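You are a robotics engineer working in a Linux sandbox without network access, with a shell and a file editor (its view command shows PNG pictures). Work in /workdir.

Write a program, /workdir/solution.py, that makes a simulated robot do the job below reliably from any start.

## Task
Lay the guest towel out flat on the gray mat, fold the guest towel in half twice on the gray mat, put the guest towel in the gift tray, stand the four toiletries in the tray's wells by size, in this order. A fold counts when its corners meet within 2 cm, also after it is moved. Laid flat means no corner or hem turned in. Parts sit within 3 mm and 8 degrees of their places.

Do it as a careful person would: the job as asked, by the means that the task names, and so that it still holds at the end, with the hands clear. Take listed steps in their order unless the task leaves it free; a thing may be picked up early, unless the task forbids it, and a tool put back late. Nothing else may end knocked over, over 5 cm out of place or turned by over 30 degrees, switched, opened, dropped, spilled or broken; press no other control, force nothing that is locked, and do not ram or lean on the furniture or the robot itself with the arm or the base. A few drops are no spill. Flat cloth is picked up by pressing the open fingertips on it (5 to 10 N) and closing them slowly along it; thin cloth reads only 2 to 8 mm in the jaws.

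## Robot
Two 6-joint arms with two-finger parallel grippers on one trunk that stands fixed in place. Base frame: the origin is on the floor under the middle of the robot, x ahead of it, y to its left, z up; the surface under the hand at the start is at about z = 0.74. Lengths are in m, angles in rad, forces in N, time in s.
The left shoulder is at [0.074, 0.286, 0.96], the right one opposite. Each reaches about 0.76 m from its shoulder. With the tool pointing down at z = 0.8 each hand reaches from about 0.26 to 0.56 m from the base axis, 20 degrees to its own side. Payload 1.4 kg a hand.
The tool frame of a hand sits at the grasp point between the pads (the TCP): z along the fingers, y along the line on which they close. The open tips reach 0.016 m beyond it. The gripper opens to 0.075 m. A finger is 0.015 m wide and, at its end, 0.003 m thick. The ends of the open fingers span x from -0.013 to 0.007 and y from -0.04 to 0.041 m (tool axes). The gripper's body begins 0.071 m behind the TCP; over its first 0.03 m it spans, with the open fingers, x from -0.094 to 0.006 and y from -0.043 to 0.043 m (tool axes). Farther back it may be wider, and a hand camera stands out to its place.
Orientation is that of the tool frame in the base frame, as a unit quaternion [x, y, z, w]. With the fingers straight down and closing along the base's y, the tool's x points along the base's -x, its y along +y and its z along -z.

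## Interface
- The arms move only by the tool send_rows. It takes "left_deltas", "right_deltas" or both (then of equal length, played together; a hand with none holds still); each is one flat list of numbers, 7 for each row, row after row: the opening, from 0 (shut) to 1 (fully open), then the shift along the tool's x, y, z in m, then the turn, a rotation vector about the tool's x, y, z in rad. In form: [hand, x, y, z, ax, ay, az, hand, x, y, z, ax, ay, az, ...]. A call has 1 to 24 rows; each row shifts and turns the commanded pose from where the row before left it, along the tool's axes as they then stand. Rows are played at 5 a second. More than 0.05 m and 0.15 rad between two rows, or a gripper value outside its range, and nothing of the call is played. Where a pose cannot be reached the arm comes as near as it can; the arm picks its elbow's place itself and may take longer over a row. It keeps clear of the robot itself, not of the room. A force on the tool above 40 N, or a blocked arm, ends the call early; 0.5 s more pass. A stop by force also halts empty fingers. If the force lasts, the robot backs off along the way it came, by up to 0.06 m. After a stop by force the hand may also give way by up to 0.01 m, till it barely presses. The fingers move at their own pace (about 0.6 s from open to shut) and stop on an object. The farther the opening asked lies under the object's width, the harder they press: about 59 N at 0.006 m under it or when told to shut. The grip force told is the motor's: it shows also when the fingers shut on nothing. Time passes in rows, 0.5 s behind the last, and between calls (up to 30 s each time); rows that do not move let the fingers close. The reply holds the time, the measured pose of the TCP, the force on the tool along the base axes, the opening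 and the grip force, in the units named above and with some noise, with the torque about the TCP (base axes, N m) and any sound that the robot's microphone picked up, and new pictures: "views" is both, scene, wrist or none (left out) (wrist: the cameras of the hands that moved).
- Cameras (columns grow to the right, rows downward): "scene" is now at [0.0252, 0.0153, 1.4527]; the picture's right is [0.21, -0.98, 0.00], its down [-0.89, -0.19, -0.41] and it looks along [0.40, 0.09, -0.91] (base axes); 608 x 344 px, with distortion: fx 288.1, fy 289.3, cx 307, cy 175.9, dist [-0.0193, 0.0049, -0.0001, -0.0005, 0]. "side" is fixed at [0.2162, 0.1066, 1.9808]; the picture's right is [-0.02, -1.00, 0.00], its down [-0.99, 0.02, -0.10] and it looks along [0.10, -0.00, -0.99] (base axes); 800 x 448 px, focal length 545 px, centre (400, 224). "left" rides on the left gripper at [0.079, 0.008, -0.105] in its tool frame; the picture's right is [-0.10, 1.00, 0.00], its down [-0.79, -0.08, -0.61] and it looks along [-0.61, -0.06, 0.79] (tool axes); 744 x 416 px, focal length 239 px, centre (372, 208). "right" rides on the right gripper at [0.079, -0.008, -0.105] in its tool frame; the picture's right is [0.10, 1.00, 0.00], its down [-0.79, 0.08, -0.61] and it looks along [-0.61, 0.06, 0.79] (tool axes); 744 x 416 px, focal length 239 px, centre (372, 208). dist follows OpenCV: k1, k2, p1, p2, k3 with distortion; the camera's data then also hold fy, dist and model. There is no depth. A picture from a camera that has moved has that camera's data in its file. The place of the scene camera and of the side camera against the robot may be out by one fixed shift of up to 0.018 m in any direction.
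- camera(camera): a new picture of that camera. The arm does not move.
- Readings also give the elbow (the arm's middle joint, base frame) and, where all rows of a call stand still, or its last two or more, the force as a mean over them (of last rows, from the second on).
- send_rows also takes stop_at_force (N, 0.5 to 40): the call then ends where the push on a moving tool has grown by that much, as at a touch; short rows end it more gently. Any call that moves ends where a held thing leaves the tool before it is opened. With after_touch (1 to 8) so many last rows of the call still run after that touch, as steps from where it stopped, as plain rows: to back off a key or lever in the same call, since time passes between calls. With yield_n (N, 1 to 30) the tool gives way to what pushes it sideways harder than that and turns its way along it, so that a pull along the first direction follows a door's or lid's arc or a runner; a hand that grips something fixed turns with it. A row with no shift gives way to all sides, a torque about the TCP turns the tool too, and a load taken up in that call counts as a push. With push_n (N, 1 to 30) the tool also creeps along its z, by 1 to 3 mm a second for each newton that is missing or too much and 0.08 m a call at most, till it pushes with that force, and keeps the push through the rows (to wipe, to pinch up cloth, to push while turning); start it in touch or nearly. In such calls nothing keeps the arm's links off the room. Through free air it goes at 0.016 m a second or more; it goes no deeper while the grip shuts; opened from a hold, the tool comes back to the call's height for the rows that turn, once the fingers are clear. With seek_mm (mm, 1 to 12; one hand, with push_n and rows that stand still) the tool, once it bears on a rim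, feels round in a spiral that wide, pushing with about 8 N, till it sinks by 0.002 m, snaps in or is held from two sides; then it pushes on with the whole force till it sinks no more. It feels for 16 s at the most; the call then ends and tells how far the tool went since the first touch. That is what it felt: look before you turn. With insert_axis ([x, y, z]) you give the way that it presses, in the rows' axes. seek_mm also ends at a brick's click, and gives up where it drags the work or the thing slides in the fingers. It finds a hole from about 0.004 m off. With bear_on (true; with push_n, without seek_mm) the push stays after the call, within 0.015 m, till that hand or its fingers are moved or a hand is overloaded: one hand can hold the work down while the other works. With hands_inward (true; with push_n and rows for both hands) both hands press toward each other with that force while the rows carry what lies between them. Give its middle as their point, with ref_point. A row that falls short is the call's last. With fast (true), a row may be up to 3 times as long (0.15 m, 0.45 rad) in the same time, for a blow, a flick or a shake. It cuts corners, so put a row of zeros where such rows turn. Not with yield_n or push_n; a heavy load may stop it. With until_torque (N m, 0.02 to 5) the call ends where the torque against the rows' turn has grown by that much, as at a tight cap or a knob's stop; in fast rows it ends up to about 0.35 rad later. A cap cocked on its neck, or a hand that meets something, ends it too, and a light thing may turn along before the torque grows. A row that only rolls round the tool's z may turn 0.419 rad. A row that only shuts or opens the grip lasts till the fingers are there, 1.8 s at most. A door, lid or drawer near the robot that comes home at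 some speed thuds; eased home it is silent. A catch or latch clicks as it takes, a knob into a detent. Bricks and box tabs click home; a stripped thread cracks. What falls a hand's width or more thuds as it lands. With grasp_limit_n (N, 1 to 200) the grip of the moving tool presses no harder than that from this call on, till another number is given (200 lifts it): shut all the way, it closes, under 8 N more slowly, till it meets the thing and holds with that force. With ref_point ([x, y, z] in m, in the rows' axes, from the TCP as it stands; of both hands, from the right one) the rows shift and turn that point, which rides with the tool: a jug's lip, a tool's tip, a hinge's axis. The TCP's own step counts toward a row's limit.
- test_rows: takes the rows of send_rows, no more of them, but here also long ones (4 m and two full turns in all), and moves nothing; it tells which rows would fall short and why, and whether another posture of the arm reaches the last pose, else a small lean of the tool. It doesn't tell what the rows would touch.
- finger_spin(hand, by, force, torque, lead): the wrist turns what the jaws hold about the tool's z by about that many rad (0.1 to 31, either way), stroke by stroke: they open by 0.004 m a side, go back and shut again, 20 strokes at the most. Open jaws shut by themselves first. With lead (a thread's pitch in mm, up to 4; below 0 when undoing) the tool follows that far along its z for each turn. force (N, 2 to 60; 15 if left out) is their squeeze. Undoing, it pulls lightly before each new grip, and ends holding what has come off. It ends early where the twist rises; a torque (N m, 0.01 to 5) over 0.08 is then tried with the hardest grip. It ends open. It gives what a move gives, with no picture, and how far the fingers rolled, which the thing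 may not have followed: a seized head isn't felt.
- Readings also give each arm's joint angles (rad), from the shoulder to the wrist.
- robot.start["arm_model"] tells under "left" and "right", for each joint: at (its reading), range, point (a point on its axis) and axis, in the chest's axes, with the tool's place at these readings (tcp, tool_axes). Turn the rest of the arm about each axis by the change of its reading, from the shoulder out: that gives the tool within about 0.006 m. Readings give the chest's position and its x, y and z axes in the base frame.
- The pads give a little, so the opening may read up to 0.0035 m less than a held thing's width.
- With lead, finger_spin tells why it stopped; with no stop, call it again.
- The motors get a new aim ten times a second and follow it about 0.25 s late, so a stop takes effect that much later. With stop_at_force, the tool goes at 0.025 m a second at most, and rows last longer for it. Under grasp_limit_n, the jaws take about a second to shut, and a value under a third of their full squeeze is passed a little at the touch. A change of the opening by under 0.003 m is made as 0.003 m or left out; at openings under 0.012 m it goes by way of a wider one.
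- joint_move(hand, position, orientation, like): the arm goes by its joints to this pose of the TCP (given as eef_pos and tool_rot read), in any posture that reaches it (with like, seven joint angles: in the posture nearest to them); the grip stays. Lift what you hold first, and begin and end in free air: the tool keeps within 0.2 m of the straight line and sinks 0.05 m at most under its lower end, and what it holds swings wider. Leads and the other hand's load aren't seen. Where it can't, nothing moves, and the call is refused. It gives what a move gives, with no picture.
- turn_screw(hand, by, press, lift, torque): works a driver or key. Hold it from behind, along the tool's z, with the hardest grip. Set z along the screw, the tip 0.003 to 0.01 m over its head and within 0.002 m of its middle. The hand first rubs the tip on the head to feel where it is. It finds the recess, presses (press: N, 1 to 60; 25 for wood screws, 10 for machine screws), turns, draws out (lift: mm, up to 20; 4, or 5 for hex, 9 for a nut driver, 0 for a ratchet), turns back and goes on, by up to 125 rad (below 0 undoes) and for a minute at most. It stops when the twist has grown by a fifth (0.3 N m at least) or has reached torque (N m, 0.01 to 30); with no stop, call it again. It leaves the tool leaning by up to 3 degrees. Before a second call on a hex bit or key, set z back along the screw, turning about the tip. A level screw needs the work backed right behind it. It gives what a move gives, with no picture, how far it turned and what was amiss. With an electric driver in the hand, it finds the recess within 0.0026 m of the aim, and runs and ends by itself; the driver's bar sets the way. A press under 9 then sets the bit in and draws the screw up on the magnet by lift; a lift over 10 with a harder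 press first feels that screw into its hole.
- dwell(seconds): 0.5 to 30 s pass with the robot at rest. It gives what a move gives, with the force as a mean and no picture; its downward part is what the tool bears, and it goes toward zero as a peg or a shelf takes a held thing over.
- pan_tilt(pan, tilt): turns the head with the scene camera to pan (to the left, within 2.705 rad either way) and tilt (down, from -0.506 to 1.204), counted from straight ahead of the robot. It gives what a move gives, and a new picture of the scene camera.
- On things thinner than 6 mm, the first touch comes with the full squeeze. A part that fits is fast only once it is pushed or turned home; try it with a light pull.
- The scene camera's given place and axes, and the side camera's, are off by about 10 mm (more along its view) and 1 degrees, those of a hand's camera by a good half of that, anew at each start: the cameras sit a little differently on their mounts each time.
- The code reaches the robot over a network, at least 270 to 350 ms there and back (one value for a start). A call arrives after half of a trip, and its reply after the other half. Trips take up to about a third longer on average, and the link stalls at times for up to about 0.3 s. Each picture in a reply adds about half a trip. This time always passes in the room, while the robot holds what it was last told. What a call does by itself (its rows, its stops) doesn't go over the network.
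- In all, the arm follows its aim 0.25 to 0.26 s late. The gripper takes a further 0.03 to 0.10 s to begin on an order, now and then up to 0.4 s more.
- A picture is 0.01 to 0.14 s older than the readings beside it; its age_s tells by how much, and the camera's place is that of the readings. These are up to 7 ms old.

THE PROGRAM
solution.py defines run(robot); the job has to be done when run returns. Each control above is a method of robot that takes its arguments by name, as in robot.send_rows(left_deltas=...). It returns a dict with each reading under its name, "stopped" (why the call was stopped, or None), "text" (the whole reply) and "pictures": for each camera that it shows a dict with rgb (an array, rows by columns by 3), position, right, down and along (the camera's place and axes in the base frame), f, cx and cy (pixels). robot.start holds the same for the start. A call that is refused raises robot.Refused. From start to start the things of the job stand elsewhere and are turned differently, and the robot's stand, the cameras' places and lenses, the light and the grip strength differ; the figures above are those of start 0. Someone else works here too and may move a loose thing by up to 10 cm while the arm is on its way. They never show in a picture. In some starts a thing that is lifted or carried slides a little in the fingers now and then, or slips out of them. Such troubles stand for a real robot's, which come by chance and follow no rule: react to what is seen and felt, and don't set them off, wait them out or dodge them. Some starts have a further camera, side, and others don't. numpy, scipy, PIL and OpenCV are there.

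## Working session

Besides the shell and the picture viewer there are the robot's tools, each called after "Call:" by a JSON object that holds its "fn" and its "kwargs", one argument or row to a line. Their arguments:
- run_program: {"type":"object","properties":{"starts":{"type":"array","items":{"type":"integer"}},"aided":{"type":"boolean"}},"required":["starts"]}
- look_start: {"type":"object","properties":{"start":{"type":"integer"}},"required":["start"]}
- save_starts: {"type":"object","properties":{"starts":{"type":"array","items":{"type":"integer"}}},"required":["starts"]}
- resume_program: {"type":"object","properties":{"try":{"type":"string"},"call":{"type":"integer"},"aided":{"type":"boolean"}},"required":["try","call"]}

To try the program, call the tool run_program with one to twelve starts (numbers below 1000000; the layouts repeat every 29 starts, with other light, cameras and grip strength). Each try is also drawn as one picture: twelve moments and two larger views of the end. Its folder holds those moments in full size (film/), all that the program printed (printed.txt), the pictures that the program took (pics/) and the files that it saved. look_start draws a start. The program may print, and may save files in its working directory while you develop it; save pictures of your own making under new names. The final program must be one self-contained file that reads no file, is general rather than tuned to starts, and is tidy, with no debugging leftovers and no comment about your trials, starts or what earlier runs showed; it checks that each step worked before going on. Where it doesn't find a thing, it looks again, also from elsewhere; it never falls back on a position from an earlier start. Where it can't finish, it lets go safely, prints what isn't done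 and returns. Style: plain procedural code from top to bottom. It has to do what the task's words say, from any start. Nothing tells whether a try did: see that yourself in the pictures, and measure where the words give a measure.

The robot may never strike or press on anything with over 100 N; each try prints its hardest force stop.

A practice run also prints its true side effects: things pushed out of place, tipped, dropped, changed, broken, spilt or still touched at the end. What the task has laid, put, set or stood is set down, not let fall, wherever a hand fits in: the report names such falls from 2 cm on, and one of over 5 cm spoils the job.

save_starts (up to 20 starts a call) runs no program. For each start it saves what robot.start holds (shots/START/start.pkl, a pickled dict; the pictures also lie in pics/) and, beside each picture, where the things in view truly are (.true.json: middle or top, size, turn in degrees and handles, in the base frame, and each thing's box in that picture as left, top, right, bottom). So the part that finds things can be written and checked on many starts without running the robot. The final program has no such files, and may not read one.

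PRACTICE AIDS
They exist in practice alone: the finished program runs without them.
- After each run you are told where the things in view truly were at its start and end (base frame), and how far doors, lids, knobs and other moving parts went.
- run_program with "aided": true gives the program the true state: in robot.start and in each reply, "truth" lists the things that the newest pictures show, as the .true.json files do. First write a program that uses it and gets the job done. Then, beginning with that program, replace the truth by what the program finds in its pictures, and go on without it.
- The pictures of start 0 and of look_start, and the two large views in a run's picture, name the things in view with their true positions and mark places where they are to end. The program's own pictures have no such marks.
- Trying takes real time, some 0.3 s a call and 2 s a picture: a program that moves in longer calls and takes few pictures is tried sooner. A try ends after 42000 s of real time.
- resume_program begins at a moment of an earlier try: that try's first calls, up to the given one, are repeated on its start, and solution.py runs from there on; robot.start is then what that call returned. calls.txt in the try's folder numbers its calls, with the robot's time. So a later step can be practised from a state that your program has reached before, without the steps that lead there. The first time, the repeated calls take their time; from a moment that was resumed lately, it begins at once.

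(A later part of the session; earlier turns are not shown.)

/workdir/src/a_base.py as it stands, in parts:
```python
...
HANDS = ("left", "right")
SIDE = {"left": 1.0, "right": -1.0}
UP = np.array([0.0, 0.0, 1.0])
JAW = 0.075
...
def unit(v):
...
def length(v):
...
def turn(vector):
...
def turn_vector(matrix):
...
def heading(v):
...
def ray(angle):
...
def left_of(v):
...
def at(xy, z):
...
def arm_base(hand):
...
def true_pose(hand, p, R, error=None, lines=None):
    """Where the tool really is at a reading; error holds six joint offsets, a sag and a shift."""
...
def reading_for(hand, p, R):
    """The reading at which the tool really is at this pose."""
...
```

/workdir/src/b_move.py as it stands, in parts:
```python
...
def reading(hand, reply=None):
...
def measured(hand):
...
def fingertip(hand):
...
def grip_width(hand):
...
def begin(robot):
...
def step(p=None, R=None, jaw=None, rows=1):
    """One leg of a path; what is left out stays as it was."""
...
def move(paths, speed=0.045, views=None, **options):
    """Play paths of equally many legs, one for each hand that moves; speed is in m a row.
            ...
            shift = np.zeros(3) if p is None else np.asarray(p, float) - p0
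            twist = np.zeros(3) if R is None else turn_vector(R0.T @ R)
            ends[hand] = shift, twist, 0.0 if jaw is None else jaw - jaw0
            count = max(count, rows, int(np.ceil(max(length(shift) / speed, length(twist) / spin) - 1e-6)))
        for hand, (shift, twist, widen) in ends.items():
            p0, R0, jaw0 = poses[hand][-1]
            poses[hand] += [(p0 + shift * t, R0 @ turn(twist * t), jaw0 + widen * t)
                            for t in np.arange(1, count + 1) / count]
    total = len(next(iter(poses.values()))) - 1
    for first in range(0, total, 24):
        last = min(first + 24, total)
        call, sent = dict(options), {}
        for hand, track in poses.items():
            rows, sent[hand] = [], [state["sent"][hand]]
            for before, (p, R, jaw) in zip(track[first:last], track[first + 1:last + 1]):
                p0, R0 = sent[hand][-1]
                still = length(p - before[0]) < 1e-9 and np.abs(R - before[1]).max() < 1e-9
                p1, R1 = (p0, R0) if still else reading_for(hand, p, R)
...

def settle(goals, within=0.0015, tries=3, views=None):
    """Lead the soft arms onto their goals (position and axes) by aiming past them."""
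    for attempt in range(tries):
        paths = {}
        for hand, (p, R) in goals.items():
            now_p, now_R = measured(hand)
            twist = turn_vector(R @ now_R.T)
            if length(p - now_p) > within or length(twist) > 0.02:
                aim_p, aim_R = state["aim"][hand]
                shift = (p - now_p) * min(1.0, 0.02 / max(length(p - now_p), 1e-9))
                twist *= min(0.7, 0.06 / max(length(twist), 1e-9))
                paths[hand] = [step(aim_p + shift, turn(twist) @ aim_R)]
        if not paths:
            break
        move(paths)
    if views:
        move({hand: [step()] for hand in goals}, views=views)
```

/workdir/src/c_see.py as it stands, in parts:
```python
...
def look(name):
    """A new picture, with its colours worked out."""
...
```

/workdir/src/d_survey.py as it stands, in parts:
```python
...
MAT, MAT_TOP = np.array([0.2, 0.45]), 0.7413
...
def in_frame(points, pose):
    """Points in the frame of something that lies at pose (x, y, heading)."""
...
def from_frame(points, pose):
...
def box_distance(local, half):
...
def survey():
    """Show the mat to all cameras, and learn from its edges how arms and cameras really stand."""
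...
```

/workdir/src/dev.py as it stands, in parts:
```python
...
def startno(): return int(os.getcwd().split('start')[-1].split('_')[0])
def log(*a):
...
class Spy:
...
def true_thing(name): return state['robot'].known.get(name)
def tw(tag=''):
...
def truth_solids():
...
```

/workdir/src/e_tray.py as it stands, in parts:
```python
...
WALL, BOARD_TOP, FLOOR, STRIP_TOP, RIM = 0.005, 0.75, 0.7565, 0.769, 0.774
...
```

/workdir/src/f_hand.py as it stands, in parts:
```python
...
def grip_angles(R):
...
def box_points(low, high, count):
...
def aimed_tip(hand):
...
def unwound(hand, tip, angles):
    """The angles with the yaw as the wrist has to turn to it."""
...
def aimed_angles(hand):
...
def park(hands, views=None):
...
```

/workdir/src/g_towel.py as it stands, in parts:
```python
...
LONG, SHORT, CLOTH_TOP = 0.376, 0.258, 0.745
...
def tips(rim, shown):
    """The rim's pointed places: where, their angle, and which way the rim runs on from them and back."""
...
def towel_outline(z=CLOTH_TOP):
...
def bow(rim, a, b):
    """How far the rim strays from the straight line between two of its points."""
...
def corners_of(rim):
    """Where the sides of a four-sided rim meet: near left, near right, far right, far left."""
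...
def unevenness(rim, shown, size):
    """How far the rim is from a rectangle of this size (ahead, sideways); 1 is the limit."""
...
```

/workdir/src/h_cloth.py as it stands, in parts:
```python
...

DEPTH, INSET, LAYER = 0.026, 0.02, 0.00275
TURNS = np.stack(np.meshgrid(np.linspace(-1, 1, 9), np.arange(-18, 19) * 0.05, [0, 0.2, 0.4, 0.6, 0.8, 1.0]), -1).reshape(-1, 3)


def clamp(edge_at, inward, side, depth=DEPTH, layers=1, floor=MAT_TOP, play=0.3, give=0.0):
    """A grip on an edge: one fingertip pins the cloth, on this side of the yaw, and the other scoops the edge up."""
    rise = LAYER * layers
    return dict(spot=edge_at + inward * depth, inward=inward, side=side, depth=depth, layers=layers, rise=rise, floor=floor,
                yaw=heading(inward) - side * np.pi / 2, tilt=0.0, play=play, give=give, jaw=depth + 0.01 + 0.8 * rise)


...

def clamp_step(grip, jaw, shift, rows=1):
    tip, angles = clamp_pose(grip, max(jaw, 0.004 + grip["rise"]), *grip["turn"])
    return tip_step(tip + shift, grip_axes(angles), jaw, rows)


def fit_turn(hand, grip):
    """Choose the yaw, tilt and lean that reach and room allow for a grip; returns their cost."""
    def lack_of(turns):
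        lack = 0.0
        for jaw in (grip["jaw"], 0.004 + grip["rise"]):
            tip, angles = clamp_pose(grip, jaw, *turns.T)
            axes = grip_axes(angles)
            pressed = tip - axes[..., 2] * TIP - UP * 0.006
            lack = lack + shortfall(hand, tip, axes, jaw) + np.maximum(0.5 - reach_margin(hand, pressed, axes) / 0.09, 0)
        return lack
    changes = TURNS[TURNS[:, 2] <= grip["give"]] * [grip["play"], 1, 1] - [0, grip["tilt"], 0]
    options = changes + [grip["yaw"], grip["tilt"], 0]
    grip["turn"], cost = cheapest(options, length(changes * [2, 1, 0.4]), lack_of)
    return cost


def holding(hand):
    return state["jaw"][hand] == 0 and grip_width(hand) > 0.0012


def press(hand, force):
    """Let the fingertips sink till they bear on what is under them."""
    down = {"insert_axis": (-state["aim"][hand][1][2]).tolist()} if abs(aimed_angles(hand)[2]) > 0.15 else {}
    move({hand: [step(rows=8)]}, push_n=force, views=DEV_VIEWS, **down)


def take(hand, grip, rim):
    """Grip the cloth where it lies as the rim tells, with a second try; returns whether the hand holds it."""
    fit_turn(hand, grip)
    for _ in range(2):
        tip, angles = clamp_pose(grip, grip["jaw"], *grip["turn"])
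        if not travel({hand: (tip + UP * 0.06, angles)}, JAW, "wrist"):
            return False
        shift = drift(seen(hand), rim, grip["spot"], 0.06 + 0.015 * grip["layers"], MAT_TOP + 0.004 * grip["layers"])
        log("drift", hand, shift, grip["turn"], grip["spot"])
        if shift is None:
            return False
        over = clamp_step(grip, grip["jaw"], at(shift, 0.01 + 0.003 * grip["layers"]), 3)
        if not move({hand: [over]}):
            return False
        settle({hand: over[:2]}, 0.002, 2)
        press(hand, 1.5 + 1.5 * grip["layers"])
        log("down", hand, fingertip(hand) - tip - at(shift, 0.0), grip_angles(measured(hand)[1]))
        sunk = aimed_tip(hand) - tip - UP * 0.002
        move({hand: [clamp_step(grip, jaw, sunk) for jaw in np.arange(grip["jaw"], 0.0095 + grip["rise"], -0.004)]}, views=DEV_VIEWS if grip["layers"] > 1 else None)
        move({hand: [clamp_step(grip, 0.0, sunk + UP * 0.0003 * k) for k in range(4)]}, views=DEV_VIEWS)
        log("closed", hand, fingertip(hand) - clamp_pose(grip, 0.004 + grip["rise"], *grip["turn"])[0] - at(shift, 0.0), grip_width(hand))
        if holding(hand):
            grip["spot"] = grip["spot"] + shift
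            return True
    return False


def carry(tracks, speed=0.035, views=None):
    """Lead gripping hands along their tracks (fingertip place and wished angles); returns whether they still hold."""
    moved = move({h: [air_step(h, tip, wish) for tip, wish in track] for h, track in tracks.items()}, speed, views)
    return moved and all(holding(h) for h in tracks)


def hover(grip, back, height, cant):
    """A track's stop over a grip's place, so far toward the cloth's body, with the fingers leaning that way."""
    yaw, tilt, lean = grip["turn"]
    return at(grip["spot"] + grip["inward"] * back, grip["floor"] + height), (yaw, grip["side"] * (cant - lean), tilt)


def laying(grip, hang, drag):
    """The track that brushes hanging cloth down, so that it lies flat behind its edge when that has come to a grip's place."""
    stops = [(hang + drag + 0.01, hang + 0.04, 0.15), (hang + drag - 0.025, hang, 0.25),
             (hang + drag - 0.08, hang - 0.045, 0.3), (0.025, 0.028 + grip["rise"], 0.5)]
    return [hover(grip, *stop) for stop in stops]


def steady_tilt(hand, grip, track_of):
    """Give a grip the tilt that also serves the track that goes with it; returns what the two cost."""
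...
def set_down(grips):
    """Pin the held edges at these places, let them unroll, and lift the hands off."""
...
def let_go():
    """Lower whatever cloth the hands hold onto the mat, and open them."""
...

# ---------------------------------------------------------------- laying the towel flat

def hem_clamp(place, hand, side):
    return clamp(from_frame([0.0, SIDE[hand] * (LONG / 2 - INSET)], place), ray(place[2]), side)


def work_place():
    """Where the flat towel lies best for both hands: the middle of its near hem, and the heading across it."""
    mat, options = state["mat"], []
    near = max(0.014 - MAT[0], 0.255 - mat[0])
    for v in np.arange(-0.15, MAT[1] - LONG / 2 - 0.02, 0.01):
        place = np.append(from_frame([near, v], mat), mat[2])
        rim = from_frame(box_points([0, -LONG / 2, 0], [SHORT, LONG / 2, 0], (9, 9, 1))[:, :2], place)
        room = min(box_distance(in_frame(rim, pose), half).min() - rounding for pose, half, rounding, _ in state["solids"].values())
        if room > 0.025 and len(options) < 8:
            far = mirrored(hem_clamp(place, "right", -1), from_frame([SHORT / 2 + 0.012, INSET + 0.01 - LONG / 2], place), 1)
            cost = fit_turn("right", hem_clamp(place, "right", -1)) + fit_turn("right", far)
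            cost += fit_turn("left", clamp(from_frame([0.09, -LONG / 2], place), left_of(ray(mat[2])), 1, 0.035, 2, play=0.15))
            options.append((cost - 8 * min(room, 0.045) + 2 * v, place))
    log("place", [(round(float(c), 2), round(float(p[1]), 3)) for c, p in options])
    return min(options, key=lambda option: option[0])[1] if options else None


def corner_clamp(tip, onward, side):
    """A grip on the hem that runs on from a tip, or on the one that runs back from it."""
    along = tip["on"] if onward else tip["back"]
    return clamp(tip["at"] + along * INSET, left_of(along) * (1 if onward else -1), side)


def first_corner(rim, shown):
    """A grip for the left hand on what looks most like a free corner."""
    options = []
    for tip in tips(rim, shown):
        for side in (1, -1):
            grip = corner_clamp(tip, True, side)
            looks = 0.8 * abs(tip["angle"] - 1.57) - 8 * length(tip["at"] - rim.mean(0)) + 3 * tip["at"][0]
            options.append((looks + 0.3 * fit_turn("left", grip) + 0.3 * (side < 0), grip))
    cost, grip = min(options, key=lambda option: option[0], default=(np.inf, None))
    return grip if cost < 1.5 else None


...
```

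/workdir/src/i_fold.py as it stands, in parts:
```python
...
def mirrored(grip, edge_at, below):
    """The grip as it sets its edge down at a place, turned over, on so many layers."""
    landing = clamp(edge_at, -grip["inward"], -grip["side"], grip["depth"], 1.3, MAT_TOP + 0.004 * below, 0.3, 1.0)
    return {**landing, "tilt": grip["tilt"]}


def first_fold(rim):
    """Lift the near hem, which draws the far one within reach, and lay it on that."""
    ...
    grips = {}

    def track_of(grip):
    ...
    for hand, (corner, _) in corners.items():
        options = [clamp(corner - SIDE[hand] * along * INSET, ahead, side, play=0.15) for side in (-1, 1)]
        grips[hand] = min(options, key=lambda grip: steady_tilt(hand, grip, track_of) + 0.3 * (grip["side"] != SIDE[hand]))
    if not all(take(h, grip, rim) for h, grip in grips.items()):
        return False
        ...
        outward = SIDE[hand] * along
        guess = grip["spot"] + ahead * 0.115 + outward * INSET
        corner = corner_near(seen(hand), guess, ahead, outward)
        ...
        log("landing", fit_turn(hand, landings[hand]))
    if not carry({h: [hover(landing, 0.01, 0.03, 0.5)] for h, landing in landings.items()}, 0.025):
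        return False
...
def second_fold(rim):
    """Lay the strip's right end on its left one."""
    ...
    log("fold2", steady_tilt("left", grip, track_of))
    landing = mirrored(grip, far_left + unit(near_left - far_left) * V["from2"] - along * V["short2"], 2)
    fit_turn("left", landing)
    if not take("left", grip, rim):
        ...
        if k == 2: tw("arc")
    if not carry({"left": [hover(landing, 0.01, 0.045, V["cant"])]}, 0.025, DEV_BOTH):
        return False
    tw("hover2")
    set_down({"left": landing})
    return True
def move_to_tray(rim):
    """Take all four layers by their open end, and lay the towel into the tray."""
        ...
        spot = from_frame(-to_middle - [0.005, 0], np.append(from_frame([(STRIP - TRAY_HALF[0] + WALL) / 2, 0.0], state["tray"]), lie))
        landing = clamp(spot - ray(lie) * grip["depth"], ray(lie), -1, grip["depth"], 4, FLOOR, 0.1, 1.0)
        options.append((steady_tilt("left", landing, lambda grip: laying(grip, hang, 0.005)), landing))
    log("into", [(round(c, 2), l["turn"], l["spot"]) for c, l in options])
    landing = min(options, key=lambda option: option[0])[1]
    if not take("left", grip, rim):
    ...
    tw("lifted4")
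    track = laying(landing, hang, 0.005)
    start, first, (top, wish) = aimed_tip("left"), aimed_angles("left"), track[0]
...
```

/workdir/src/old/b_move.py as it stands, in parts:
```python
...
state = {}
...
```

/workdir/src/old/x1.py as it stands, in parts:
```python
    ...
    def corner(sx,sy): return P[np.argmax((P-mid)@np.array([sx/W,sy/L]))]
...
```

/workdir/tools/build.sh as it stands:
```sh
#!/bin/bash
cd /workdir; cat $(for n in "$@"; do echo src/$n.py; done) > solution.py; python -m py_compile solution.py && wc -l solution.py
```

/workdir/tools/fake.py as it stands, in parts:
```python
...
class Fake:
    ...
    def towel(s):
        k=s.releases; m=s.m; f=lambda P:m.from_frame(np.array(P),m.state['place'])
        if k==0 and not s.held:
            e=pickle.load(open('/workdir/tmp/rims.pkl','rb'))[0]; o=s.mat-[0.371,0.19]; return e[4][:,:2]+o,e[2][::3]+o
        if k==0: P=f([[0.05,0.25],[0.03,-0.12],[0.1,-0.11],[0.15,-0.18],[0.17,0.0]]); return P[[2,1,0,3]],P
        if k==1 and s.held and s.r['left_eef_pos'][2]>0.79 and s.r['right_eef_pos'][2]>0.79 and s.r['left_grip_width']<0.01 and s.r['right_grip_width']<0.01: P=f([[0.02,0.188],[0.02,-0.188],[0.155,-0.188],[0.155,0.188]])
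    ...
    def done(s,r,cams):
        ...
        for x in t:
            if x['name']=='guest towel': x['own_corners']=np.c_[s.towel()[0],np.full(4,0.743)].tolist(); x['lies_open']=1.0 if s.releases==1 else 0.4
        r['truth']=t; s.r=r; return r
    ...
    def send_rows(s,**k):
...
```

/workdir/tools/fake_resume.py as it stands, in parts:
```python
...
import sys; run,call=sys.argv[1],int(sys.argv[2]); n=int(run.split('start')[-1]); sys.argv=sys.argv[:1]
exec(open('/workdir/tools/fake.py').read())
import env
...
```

```bash
cd /workdir && cp src/h_cloth.py src/old/h_cloth_016.py && cp src/i_fold.py src/old/i_fold_016.py && python3 - <<'E'
import re
s=open('src/b_move.py').read()
old=s[s.index("    total = len(next(iter(poses.values()))) - 1\n"):s.index("def settle(")]
new='''    total, first, misses = len(next(iter(poses.values()))) - 1, 0, 0
    while first < total:
        last = min(first + 24, total)
        call, sent = dict(options), {}
        for hand, track in poses.items():
            rows, sent[hand] = [], [state["sent"][hand]]
            for before, (p, R, jaw) in zip(track[first:last], track[first + 1:last + 1]):
                p0, R0 = sent[hand][-1]
                still = length(p - before[0]) < 1e-9 and np.abs(R - before[1]).max() < 1e-9
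                p1, R1 = (p0, R0) if still else reading_for(hand, p, R)
                shift, twist = R0.T @ (p1 - p0), turn_vector(R0.T @ R1) * (not still)
                scale = 1 / max(1, length(shift) / (0.149 if fast else 0.0495), length(twist) / (0.44 if fast else 0.148))
                rows += [np.clip(jaw / JAW, 0, 1), *shift * scale, *twist * scale]
                sent[hand].append((p0 + R0 @ shift * scale, R0 @ turn(twist * scale)))
            call[hand + "_deltas"] = [float(v) for v in rows]
        if fast:
            call["fast"] = True
        if views and last == total:
            call["views"] = views
        reply = state["reply"] = state["robot"].send_rows(**call)
        short = {h: int(row) for h, row in re.findall(r"(left|right) hand out of reach.*?row (\\d+)", reply["text"])}
        played = min(short.values(), default=last - first)
        for hand, track in poses.items():
            state["sent"][hand] = sent[hand][played]
            state["aim"][hand], state["jaw"][hand] = track[first + played][:2], track[first + played][2]
            p, R = reading(hand)
            astray = length(p - sent[hand][played][0]) > (0.05 if state["jaw"][hand] == 0 else 0.03)
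            if reply["stopped"] or hand in short or "push_n" in options or astray:
                row = np.argmin([length(q - p) + 0.1 * length(turn_vector(R.T @ Q)) - 1e-6 * k
                                 for k, (q, Q) in enumerate(sent[hand])])
                state["sent"][hand] = p, R if hand in short or reply["stopped"] else sent[hand][row][1]
                state["aim"][hand] = true_pose(hand, *state["sent"][hand])
                if reply["stopped"]:
                    state["jaw"][hand] = track[first + max(row, 1)][2]
        first, misses = first + max(played, 1), misses + bool(short)
        if reply["stopped"] or misses > 8:
            return False
    return all(length(state["aim"][h][0] - track[-1][0]) < 0.015 for h, track in poses.items()) or not short


'''
open('src/b_move.py','w').write(s.replace(old,new))

s=open('src/h_cloth.py').read()
head=s[:s.index("# ---------------------------------------------------------------- laying the towel flat")]
head=head.replace('DEPTH, INSET, LAYER = 0.026, 0.02, 0.00275','DEPTH, INSET, LAYER = 0.026, 0.02, 0.0036')
head=head.replace("[0, 0.2, 0.4, 0.6, 0.8, 1.0]","[0, 0.2, 0.45]")
a=head.index("def clamp("); b=head.index("def clamp_step")
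head=head[:a]+'''def clamp(edge_at, inward, side, depth=DEPTH, layers=1, play=0.3):
    """A grip on an edge: one fingertip pins the cloth, on this side of the yaw, and the other scoops the edge up."""
    rise = LAYER * layers
    return dict(spot=edge_at + inward * depth, inward=inward, side=side, depth=depth, layers=layers, rise=rise, floor=MAT_TOP,
                yaw=heading(inward) - side * np.pi / 2, tilt=0.0, play=play, landing=False, jaw=min(depth + 0.01 + 0.6 * rise, JAW))


def landing(edge_at, inward, side, depth=DEPTH, layers=1, floor=MAT_TOP, play=0.3):
    """A grip as it sets its edge down: only the pinning fingertip touches."""
    return {**clamp(edge_at, inward, side, depth, layers, play), "floor": floor, "landing": True}


def clamp_pose(grip, jaw, yaw, tilt, lean):
    """The fingertips' middle and the hand's angles when a grip has closed to this opening."""
    cant = -0.12 - lean if grip["landing"] else np.arcsin(grip["rise"] / max(jaw, 0.008 + 1.1 * grip["rise"])) + 0 * lean
    place = grip["spot"] - grip["side"] * left_of(ray(yaw)) * jaw * np.cos(cant)[..., None] / 2
    height = grip["floor"] + grip["rise"] - jaw * np.sin(cant) / 2 + 0.005 * np.abs(np.sin(tilt))
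    return at(place, height), np.stack([yaw, grip["side"] * cant, tilt], -1)


'''+head[b:]
head=head.replace('''changes = TURNS[TURNS[:, 2] <= grip["give"]] * [grip["play"], 1, 1]''','''changes = TURNS[(TURNS[:, 2] == 0) | grip["landing"]] * [grip["play"], 1, 1]''').replace("changes * [2, 1, 0.4]","changes * [2, 1, 0.8]")
head=head.replace("step(rows=8)]}, push_n","step(rows=9)]}, push_n")
a=head.index("        over = clamp_step(grip, grip[\"jaw\"], at(shift"); b=head.index("def carry(")
head=head[:a]+'''        over = clamp_step(grip, grip["jaw"], at(shift, 0.007 + 0.002 * grip["layers"]), 3)
        if not move({hand: [over]}):
            return False
        settle({hand: over[:2]}, 0.002, 2)
        press(hand, 6.5)
        log("down", hand, fingertip(hand) - tip - at(shift, 0.0), grip_angles(measured(hand)[1]), state["reply"][hand + "_ft_force"])
        sunk = aimed_tip(hand) - tip + at(-0.008 * ray(angles[0]) * np.sin(angles[2]), 0.012 * length(tip[:2] - arm_base(hand)) - 0.006)
        move({hand: [clamp_step(grip, jaw, sunk) for jaw in np.arange(grip["jaw"], 0.0085 + grip["rise"], -0.004)]}, views=DEV_VIEWS if grip["layers"] > 1 else None)
        move({hand: [clamp_step(grip, 0.0, sunk + UP * 0.0003 * k) for k in range(4)]}, views=DEV_VIEWS)
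        log("closed", hand, fingertip(hand) - clamp_pose(grip, 0.004 + grip["rise"], *grip["turn"])[0] - at(shift, 0.0), grip_width(hand), state["reply"][hand + "_ft_force"])
        if holding(hand):
            grip["spot"] = grip["spot"] + shift
            return True
    return False


'''+head[b:]
head=head.replace("grip_width(hand) > 0.0012","grip_width(hand) > 0.0018")
head=head.replace('(yaw, grip["side"] * (cant - lean), tilt)','(yaw, grip["side"] * (cant - 1.5 * lean), tilt)')
head=head.replace("(0.025, 0.028 + grip[\"rise\"], 0.5)]","(0.025, 0.028 + grip[\"rise\"], 0.3)]")
tail='''# ---------------------------------------------------------------- laying the towel flat

def hem_clamp(place, hand):
    return clamp(from_frame([0.0, SIDE[hand] * (LONG / 2 - INSET)], place), ray(place[2]), -1)


def work_place():
    """Where the flat towel lies best for both hands: the middle of its near hem, and the heading across it."""
    mat, options = state["mat"], []
    near = max(0.014 - MAT[0], 0.255 - mat[0])
    for v in np.arange(-0.15, MAT[1] - LONG / 2 - 0.02, 0.01):
        place = np.append(from_frame([near, v], mat), mat[2])
        rim = from_frame(box_points([0, -LONG / 2, 0], [SHORT, LONG / 2, 0], (9, 9, 1))[:, :2], place)
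        room = min(box_distance(in_frame(rim, pose), half).min() - rounding for pose, half, rounding, _ in state["solids"].values())
        if room > 0.025 and len(options) < 8:
            far = mirrored(hem_clamp(place, "right"), from_frame([SHORT / 2 + 0.022, INSET + 0.01 - LONG / 2], place), 1)
            cost = fit_turn("right", hem_clamp(place, "right")) + fit_turn("right", far)
            cost += fit_turn("left", clamp(from_frame([0.09, -LONG / 2], place), left_of(ray(mat[2])), 1, 0.035, 2, 0.15))
            options.append((cost - 8 * min(room, 0.045) + 2 * v, place))
    log("place", [(round(float(c), 2), round(float(p[1]), 3)) for c, p in options])
    return min(options, key=lambda option: option[0])[1] if options else None


def corner_clamp(tip, onward, side):
    """A grip on the hem that runs on from a tip, or on the one that runs back from it."""
    along = tip["on"] if onward else tip["back"]
    return clamp(tip["at"] + along * INSET, left_of(along) * (1 if onward else -1), side)


def free_corner(rim, shown):
    """A grip for the left hand on what looks most like a free corner."""
    options = []
    for tip in tips(rim, shown):
        for side in (1, -1):
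            grip = corner_clamp(tip, False, side)
            looks = 0.8 * abs(tip["angle"] - 1.57) - 8 * length(tip["at"] - rim.mean(0)) + 3 * tip["at"][0]
            options.append((looks + 0.3 * fit_turn("left", grip) + 0.3 * (side > 0), grip))
    cost, grip = min(options, key=lambda option: option[0], default=(np.inf, None))
    return grip if cost < 1.5 else None


def swing(grip, middle, far, height, over):
    """Draw the held corner out over the far side of the heap, and lay it down within the right hand's reach."""
    place = state["place"]
    for u in (0.1, 0.075, 0.05, 0.025):
        anchor = np.append(from_frame([u, 0.005 - LONG / 2], place), place[2] + 0.2)
        if fit_turn("right", clamp(from_frame([0.0, INSET], anchor), ray(place[2]), -1)) < 0.75:
            break
    end = landing(from_frame([INSET, 0.0], anchor), left_of(ray(anchor[2])), -grip["side"], play=0.9)
    log("anchor", anchor, fit_turn("left", end), end["turn"])
    start, first = aimed_tip("left"), aimed_angles("left")
    last = unwound("left", end["spot"], [end["turn"][0], 0, 0])
    out = middle[0] + far
    stops = [(start[:2], 0.035, 0.0), ((start[:2] + [out, start[1] - 0.03]) / 2, 0.75 * height, 0.2), ([out, start[1] - 0.04], height, 0.4),
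             ([out - 0.01, (start[1] + anchor[1]) / 2 - 0.03 - over / 2], height, 0.6), ([out - 0.05, anchor[1] - over], height, 0.8),
             (from_frame([0.09, 0.02], anchor), 0.07, 1.0)]
    track = [(at(xy, CLOTH_TOP + z), first * [1, 0, 0] + (last - first * [1, 0, 0]) * turned) for xy, z, turned in stops]
    for part, tag in ((track[:3], "far"), (track[3:5], "right")):
        if not carry({"left": part}, 0.03, DEV_SCENE):
            return False
        tw("swung " + tag)
    if not carry({"left": track[5:] + [hover(end, 0.01, 0.025, 0.2)]}, 0.03):
        return False
    set_down({"left": end})
    return True


def long_hem(rim, shown):
    """Grips for both hands on the corners of a long hem that lies open along the rim, or None."""
    found, options = tips(rim, shown), []
    for a in found:
        for b in found:
            chord, run = b["at"] - a["at"], (b["index"] - a["index"]) % len(rim) * 0.002
            if 0.22 < length(chord) < LONG + 0.03 and run < 0.55:
                true = [length(state["T"][:, :2] - tip["at"]) for tip in (a, b)]
                names = "".join("ABCD"[d.argmin()] if d.min() < 0.016 else "-" for d in true)
                log("pair", names, round(length(chord), 3), round(run, 3), round(bow(rim, a["at"], b["at"]), 3), round(a["angle"], 2), round(b["angle"], 2),
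                    round(a["on"] @ unit(chord), 2), round(-b["back"] @ unit(chord), 2))
                if names in ("BC", "CB", "AD", "DA"):
                    near = chord[1] < 0
                    grips = {"right": corner_clamp(b if near else a, not near, -1 if near else 1),
                             "left": corner_clamp(a if near else b, near, -1 if near else 1)}
                    options.append((run + sum(fit_turn(h, grip) for h, grip in grips.items()), grips))
    cost, grips = min(options, key=lambda option: option[0], default=(np.inf, None))
    log("hem", cost)
    return grips if cost < 10 else None


def spread(held):
    """With a long hem in both hands: hang the towel, and lay it down toward the robot."""
    place, hang, span = state["place"], SHORT - DEPTH, LONG - 2 * INSET - 0.002
    lifts = {}
    for hand, grip in held.items():
        start, first = aimed_tip(hand), aimed_angles(hand) * [1, 0, 1]
        top, last = from_frame([0.1, SIDE[hand] * (span / 2 - 0.004)], place), np.array([place[2] + np.pi / 2, 0, first[2]])
        lifts[hand] = [(at(start[:2] + (top - start[:2]) * run - grip["inward"] * back, MAT_TOP + z), first + (last - first) * run)
                       for run, back, z in ((0.0, 0.01, 0.025), (0.4, 0.035, 0.07), (0.8, 0.02, 0.18), (1, 0.0, 0.29))]
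    if not carry(lifts, 0.035):
        return False
    apart = length(fingertip("left") - fingertip("right"))
    log("apart", apart, [state["reply"][h + "_ft_force"] for h in HANDS])
    span = span if apart > span - 0.016 else apart
    grips = {h: landing(from_frame([0.0, SIDE[h] * span / 2], place), ray(place[2]), -1) for h in HANDS}
    for drag in (0.05, 0.035, 0.02, 0.005):
        costs = [steady_tilt(h, grip, lambda grip: laying(grip, hang, drag)) for h, grip in grips.items()]
        if max(costs) < 10:
            break
    log("spread", span, drag, costs, [g["turn"] for g in grips.values()])
    tracks = {h: laying(grip, hang, drag) for h, grip in grips.items()}
    if not carry({h: [((aimed_tip(h) + top) / 2, wish), (top, wish)] for h, ((top, wish), *_) in tracks.items()}, 0.035):
        return False
    move({h: [step(rows=3)] for h in HANDS}, views=DEV_SCENE)
    tw("hung2")
    if not carry(tracks, 0.028):
        return False
    set_down(grips)
    return True
'''
open('src/h_cloth.py','w').write(head+tail)
s=open('src/i_fold.py').read()
s=s.replace('''    landing = clamp(edge_at, -grip["inward"], -grip["side"], grip["depth"], 1.3, MAT_TOP + 0.004 * below, 0.3, 1.0)
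    return {**landing, "tilt": grip["tilt"]}''','''    return {**landing(edge_at, -grip["inward"], -grip["side"], grip["depth"], grip["layers"], MAT_TOP + LAYER * below), "tilt": grip["tilt"]}''')
s=s.replace('''        options = [clamp(corner - SIDE[hand] * along * INSET, ahead, side, play=0.15) for side in (-1, 1)]
        grips[hand] = min(options, key=lambda grip: steady_tilt(hand, grip, track_of) + 0.3 * (grip["side"] != SIDE[hand]))
''','''        grips[hand] = clamp(corner - SIDE[hand] * along * INSET, ahead, -1, play=0.15)
        steady_tilt(hand, grips[hand], track_of)
''')
s=s.replace("guess = grip[\"spot\"] + ahead * 0.115","guess = grip[\"spot\"] + ahead * 0.125")
s=s.replace("[hover(landing, 0.01, 0.03, 0.5)] for h, landing in landings.items()","[hover(end, 0.005, 0.03, 0.3)] for h, end in landings.items()")
s=s.replace("    landing = mirrored(grip, far_left","    end = mirrored(grip, far_left").replace('fit_turn("left", landing)','fit_turn("left", end)').replace('hover(landing, 0.01, 0.045, V["cant"])','hover(end, 0.005, 0.045, 0.3)').replace('set_down({"left": landing})','set_down({"left": end})')
s=s.replace('''landing = clamp(spot - ray(lie) * grip["depth"], ray(lie), -1, grip["depth"], 4, FLOOR, 0.1, 1.0)
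        options.append((steady_tilt("left", landing, lambda grip: laying(grip, hang, 0.005)), landing))''','''end = landing(spot - ray(lie) * grip["depth"], ray(lie), -1, grip["depth"], 4, FLOOR, 0.1)
        options.append((steady_tilt("left", end, lambda grip: laying(grip, hang, 0.005)), end))''')
s=s.replace("    landing = min(options","    end = min(options").replace("track = laying(landing, hang","track = laying(end, hang")
open('src/i_fold.py','w').write(s)
E
cat > src/x7.py <<'E'

DEV_VIEWS,DEV_SCENE,DEV_BOTH='wrist','scene','both'
def run(robot):
    global V
    n=startno(); robot=Spy(robot); begin(robot); v=n//29%12
    V=dict(far=(0.04,0.12)[v%2],height=(0.10,0.17,0.24)[v//2%3],over=(0.0,0.08)[v//6],
           glide=(0.006,0.012)[v//3%2],from2=(0.065,0.05)[v//6],from3=(0.04,0.06)[v//2%2],depth2=0.035,depth3=0.045,high2=(0.06,0.10,0.14)[v%3],cant=(0.5,0.8)[v//3%2],short2=0.0); log(V)
    ok=survey(); log('survey',ok,state.get('mat'),state.get('caltray'),true_thing('gift tray'))
    truth_solids()
    state['place']=work_place(); log('place',state['place'])
    flat=False; spreads=0; swings=0
    for attempt in range(7):
        park(HANDS); rim,shown=towel_outline(); tw(f'look{attempt}')
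        uneven=unevenness(rim,shown,np.array([SHORT,LONG])); log('uneven',uneven); opened=true_thing('guest towel')['lies_open']
        if uneven.max()<1 or (opened>0.985 and spreads>1): flat=True; break
        if state['reply']['time_s']>150: break
        grips=long_hem(rim,shown) if attempt and (not spreads or opened>0.85) else None
        if grips:
            spreads+=1
            if not(all(take(h,g,rim) for h,g in grips.items()) and spread(grips)): log('MISS'); let_go()
        else:
            grip=free_corner(rim,shown); spreads=0; swings+=1
            if not(grip and take('left',grip,rim) and swing(grip,rim.mean(0),V['far'],V['height'] if swings==1 else 0.33,V['over'])): log('MISS'); let_go()
    if not flat: return
    log('FLAT')
    if not first_fold(rim): return log('MISS')
    park(HANDS); rim,shown=towel_outline(0.749); c=tw('fold1'); log('uneven',unevenness(rim,shown,np.array([SHORT/2,LONG])),corners_of(rim))
    if not second_fold(rim): return log('MISS')
    park(HANDS); rim,shown=towel_outline(0.757); c=tw('fold2'); log('uneven',unevenness(rim,shown,np.array([SHORT/2,LONG/2])),corners_of(rim))
    if state['reply']['time_s']>230 or np.ptp(c[:,:2],axis=0).max()>0.05: return
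    if not move_to_tray(rim): return log('MISS')
    park(HANDS); look('scene'); tw('moved'); log('tray',in_frame(state['T'],state['tray']))
E
python3 - <<'E'
s=open('/workdir/tools/fake.py').read()
s=s.replace("k=s.releases; m=s.m;","k=s.releases-1; m=s.m;").replace("if k==0 and not s.held:","if k<0:")
s=s.replace("if k==0: P=f([[0.05,0.25],[0.03,-0.12],[0.1,-0.11],[0.15,-0.18],[0.17,0.0]]); return P[[2,1,0,3]],P","if k==0: P=f([[0.1,0.12],[0.06,-0.18],[0.2,-0.1],[0.28,0.05],[0.2,0.14]]); return P[[3,0,1,2]],P")
s=s.replace("1.0 if s.releases==1","1.0 if s.releases==2")
open('/workdir/tools/fake.py','w').write(s)
E
tools/build.sh a_base b_move c_see d_survey e_tray f_hand g_towel h_cloth i_fold dev x7 && PAT='MISS|spread|landing|fold2|into|anchor|hem|FLAT' timeout 550 python3 tools/fake.py 29 76 160 314 2>&1 | sed -E 's/np.float64|array//g' | cut -c1-200 | tail -60
```

```text
1429 solution.py
29 ok sim 158 calls 74 real 5
[22] anchor [0.355  0.0678 0.1998] 0.0 [0.1998 0.     0.    ]
[41] hem 0.328
[67] spread 0.334 0.05 [(0.14400000000000002), (0.46446016451158406)] [([1.5706, 0.    , 0.    ]), ([1.5706, 0.25  , 0.    ])]
[86] FLAT
[113] landing 0.1
[113] landing 0.0
[126] fold2 0.0
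76 ok sim 158 calls 74 real 7
[22] anchor [0.3854 0.2066 0.1983] 0.0 [0.1983 0.     0.    ]
[41] hem 0.778
[66] spread 0.334 0.05 [(0.33439364591457194), (0.9702376825537771)] [([1.5691, 0.1   , 0.    ]), ([1.5691, 0.5   , 0.    ])]
[86] FLAT
[113] landing 0.16000000000000003
[113] landing 0.0
[127] fold2 0.0
160 ok sim 160 calls 74 real 5
[22] anchor [0.385  0.2174 0.1987] 0.0 [0.1987 0.     0.    ]
[42] hem 0.8360000000000001
[68] spread 0.334 0.05 [(0.3653388807822075), (0.9330437938705264)] [([1.5695, 0.25  , 0.    ]), ([1.5695, 0.55  , 0.    ])]
[88] FLAT
[114] landing 0.17088007490635063
[114] landing 0.0
[128] fold2 0.036000000000000004
314 ok sim 162 calls 74 real 5
[22] anchor [0.355  0.2374 0.1996] 0.0 [0.1996 0.     0.    ]
[42] hem 0.8800000000000001
[68] spread 0.334 0.05 [(0.32200000000000006), (1.0903072528400846)] [([1.5704, 0.1   , 0.    ]), ([1.5704, 0.55  , 0.    ])]
[89] FLAT
[116] landing 0.1835755975068582
[116] landing 0.0
[130] fold2 0.0
```

```bash
cd /workdir; ls; ls src tools runs; wc -l src/*.py solution.py
```

```text
__pycache__
pics
runs
shots
solution.py
src
start0
tmp
tools
runs:
003_start0
004_start0
004_start29
004_start58
005_start0
005_start1
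005_start15
005_start25
005_start29
005_start36
005_start38
005_start58
005_start65
005_start67
005_start7
005_start9
006_start0
006_start100
006_start117
006_start151
006_start189
006_start219
006_start257
006_start269
006_start31
006_start312
006_start329
006_start62
007_start0
007_start29
008_start0
008_start100
008_start117
008_start151
008_start189
008_start219
008_start257
008_start269
008_start31
008_start312
008_start329
008_start62
009_start0
010_start0
011_start0
012_start0
013_start0
014_start0
015_start123
015_start166
015_start180
015_start215
015_start235
015_start277
015_start314
015_start338
015_start348
015_start44
015_start60
015_start97
016_start132
016_start163
016_start194
016_start224
016_start256
016_start288
016_start296
016_start3
016_start327
016_start34
016_start68
016_start99

src:
a_base.py
b_move.py
c_see.py
d_survey.py
dev.py
e_tray.py
f_hand.py
g_towel.py
h_cloth.py
i_fold.py
old
x2.py
x3.py
x4.py
x5.py
x6.py
x7.py
xp.py

tools:
build.sh
env.py
fake.py
fake_resume.py
kin.py
lay.py
lg.py
lib0.py
montage.py
pinches.py
plan.py
summ.py
viz.py
wr.py
   138 src/a_base.py
   113 src/b_move.py
   229 src/c_see.py
   148 src/d_survey.py
    64 src/dev.py
    88 src/e_tray.py
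   124 src/f_hand.py
   120 src/g_towel.py
   264 src/h_cloth.py
   109 src/i_fold.py
   107 src/x2.py
    63 src/x3.py
    69 src/x4.py
    21 src/x5.py
    33 src/x6.py
    32 src/x7.py
    25 src/xp.py
  1429 solution.py
  3176 total
```

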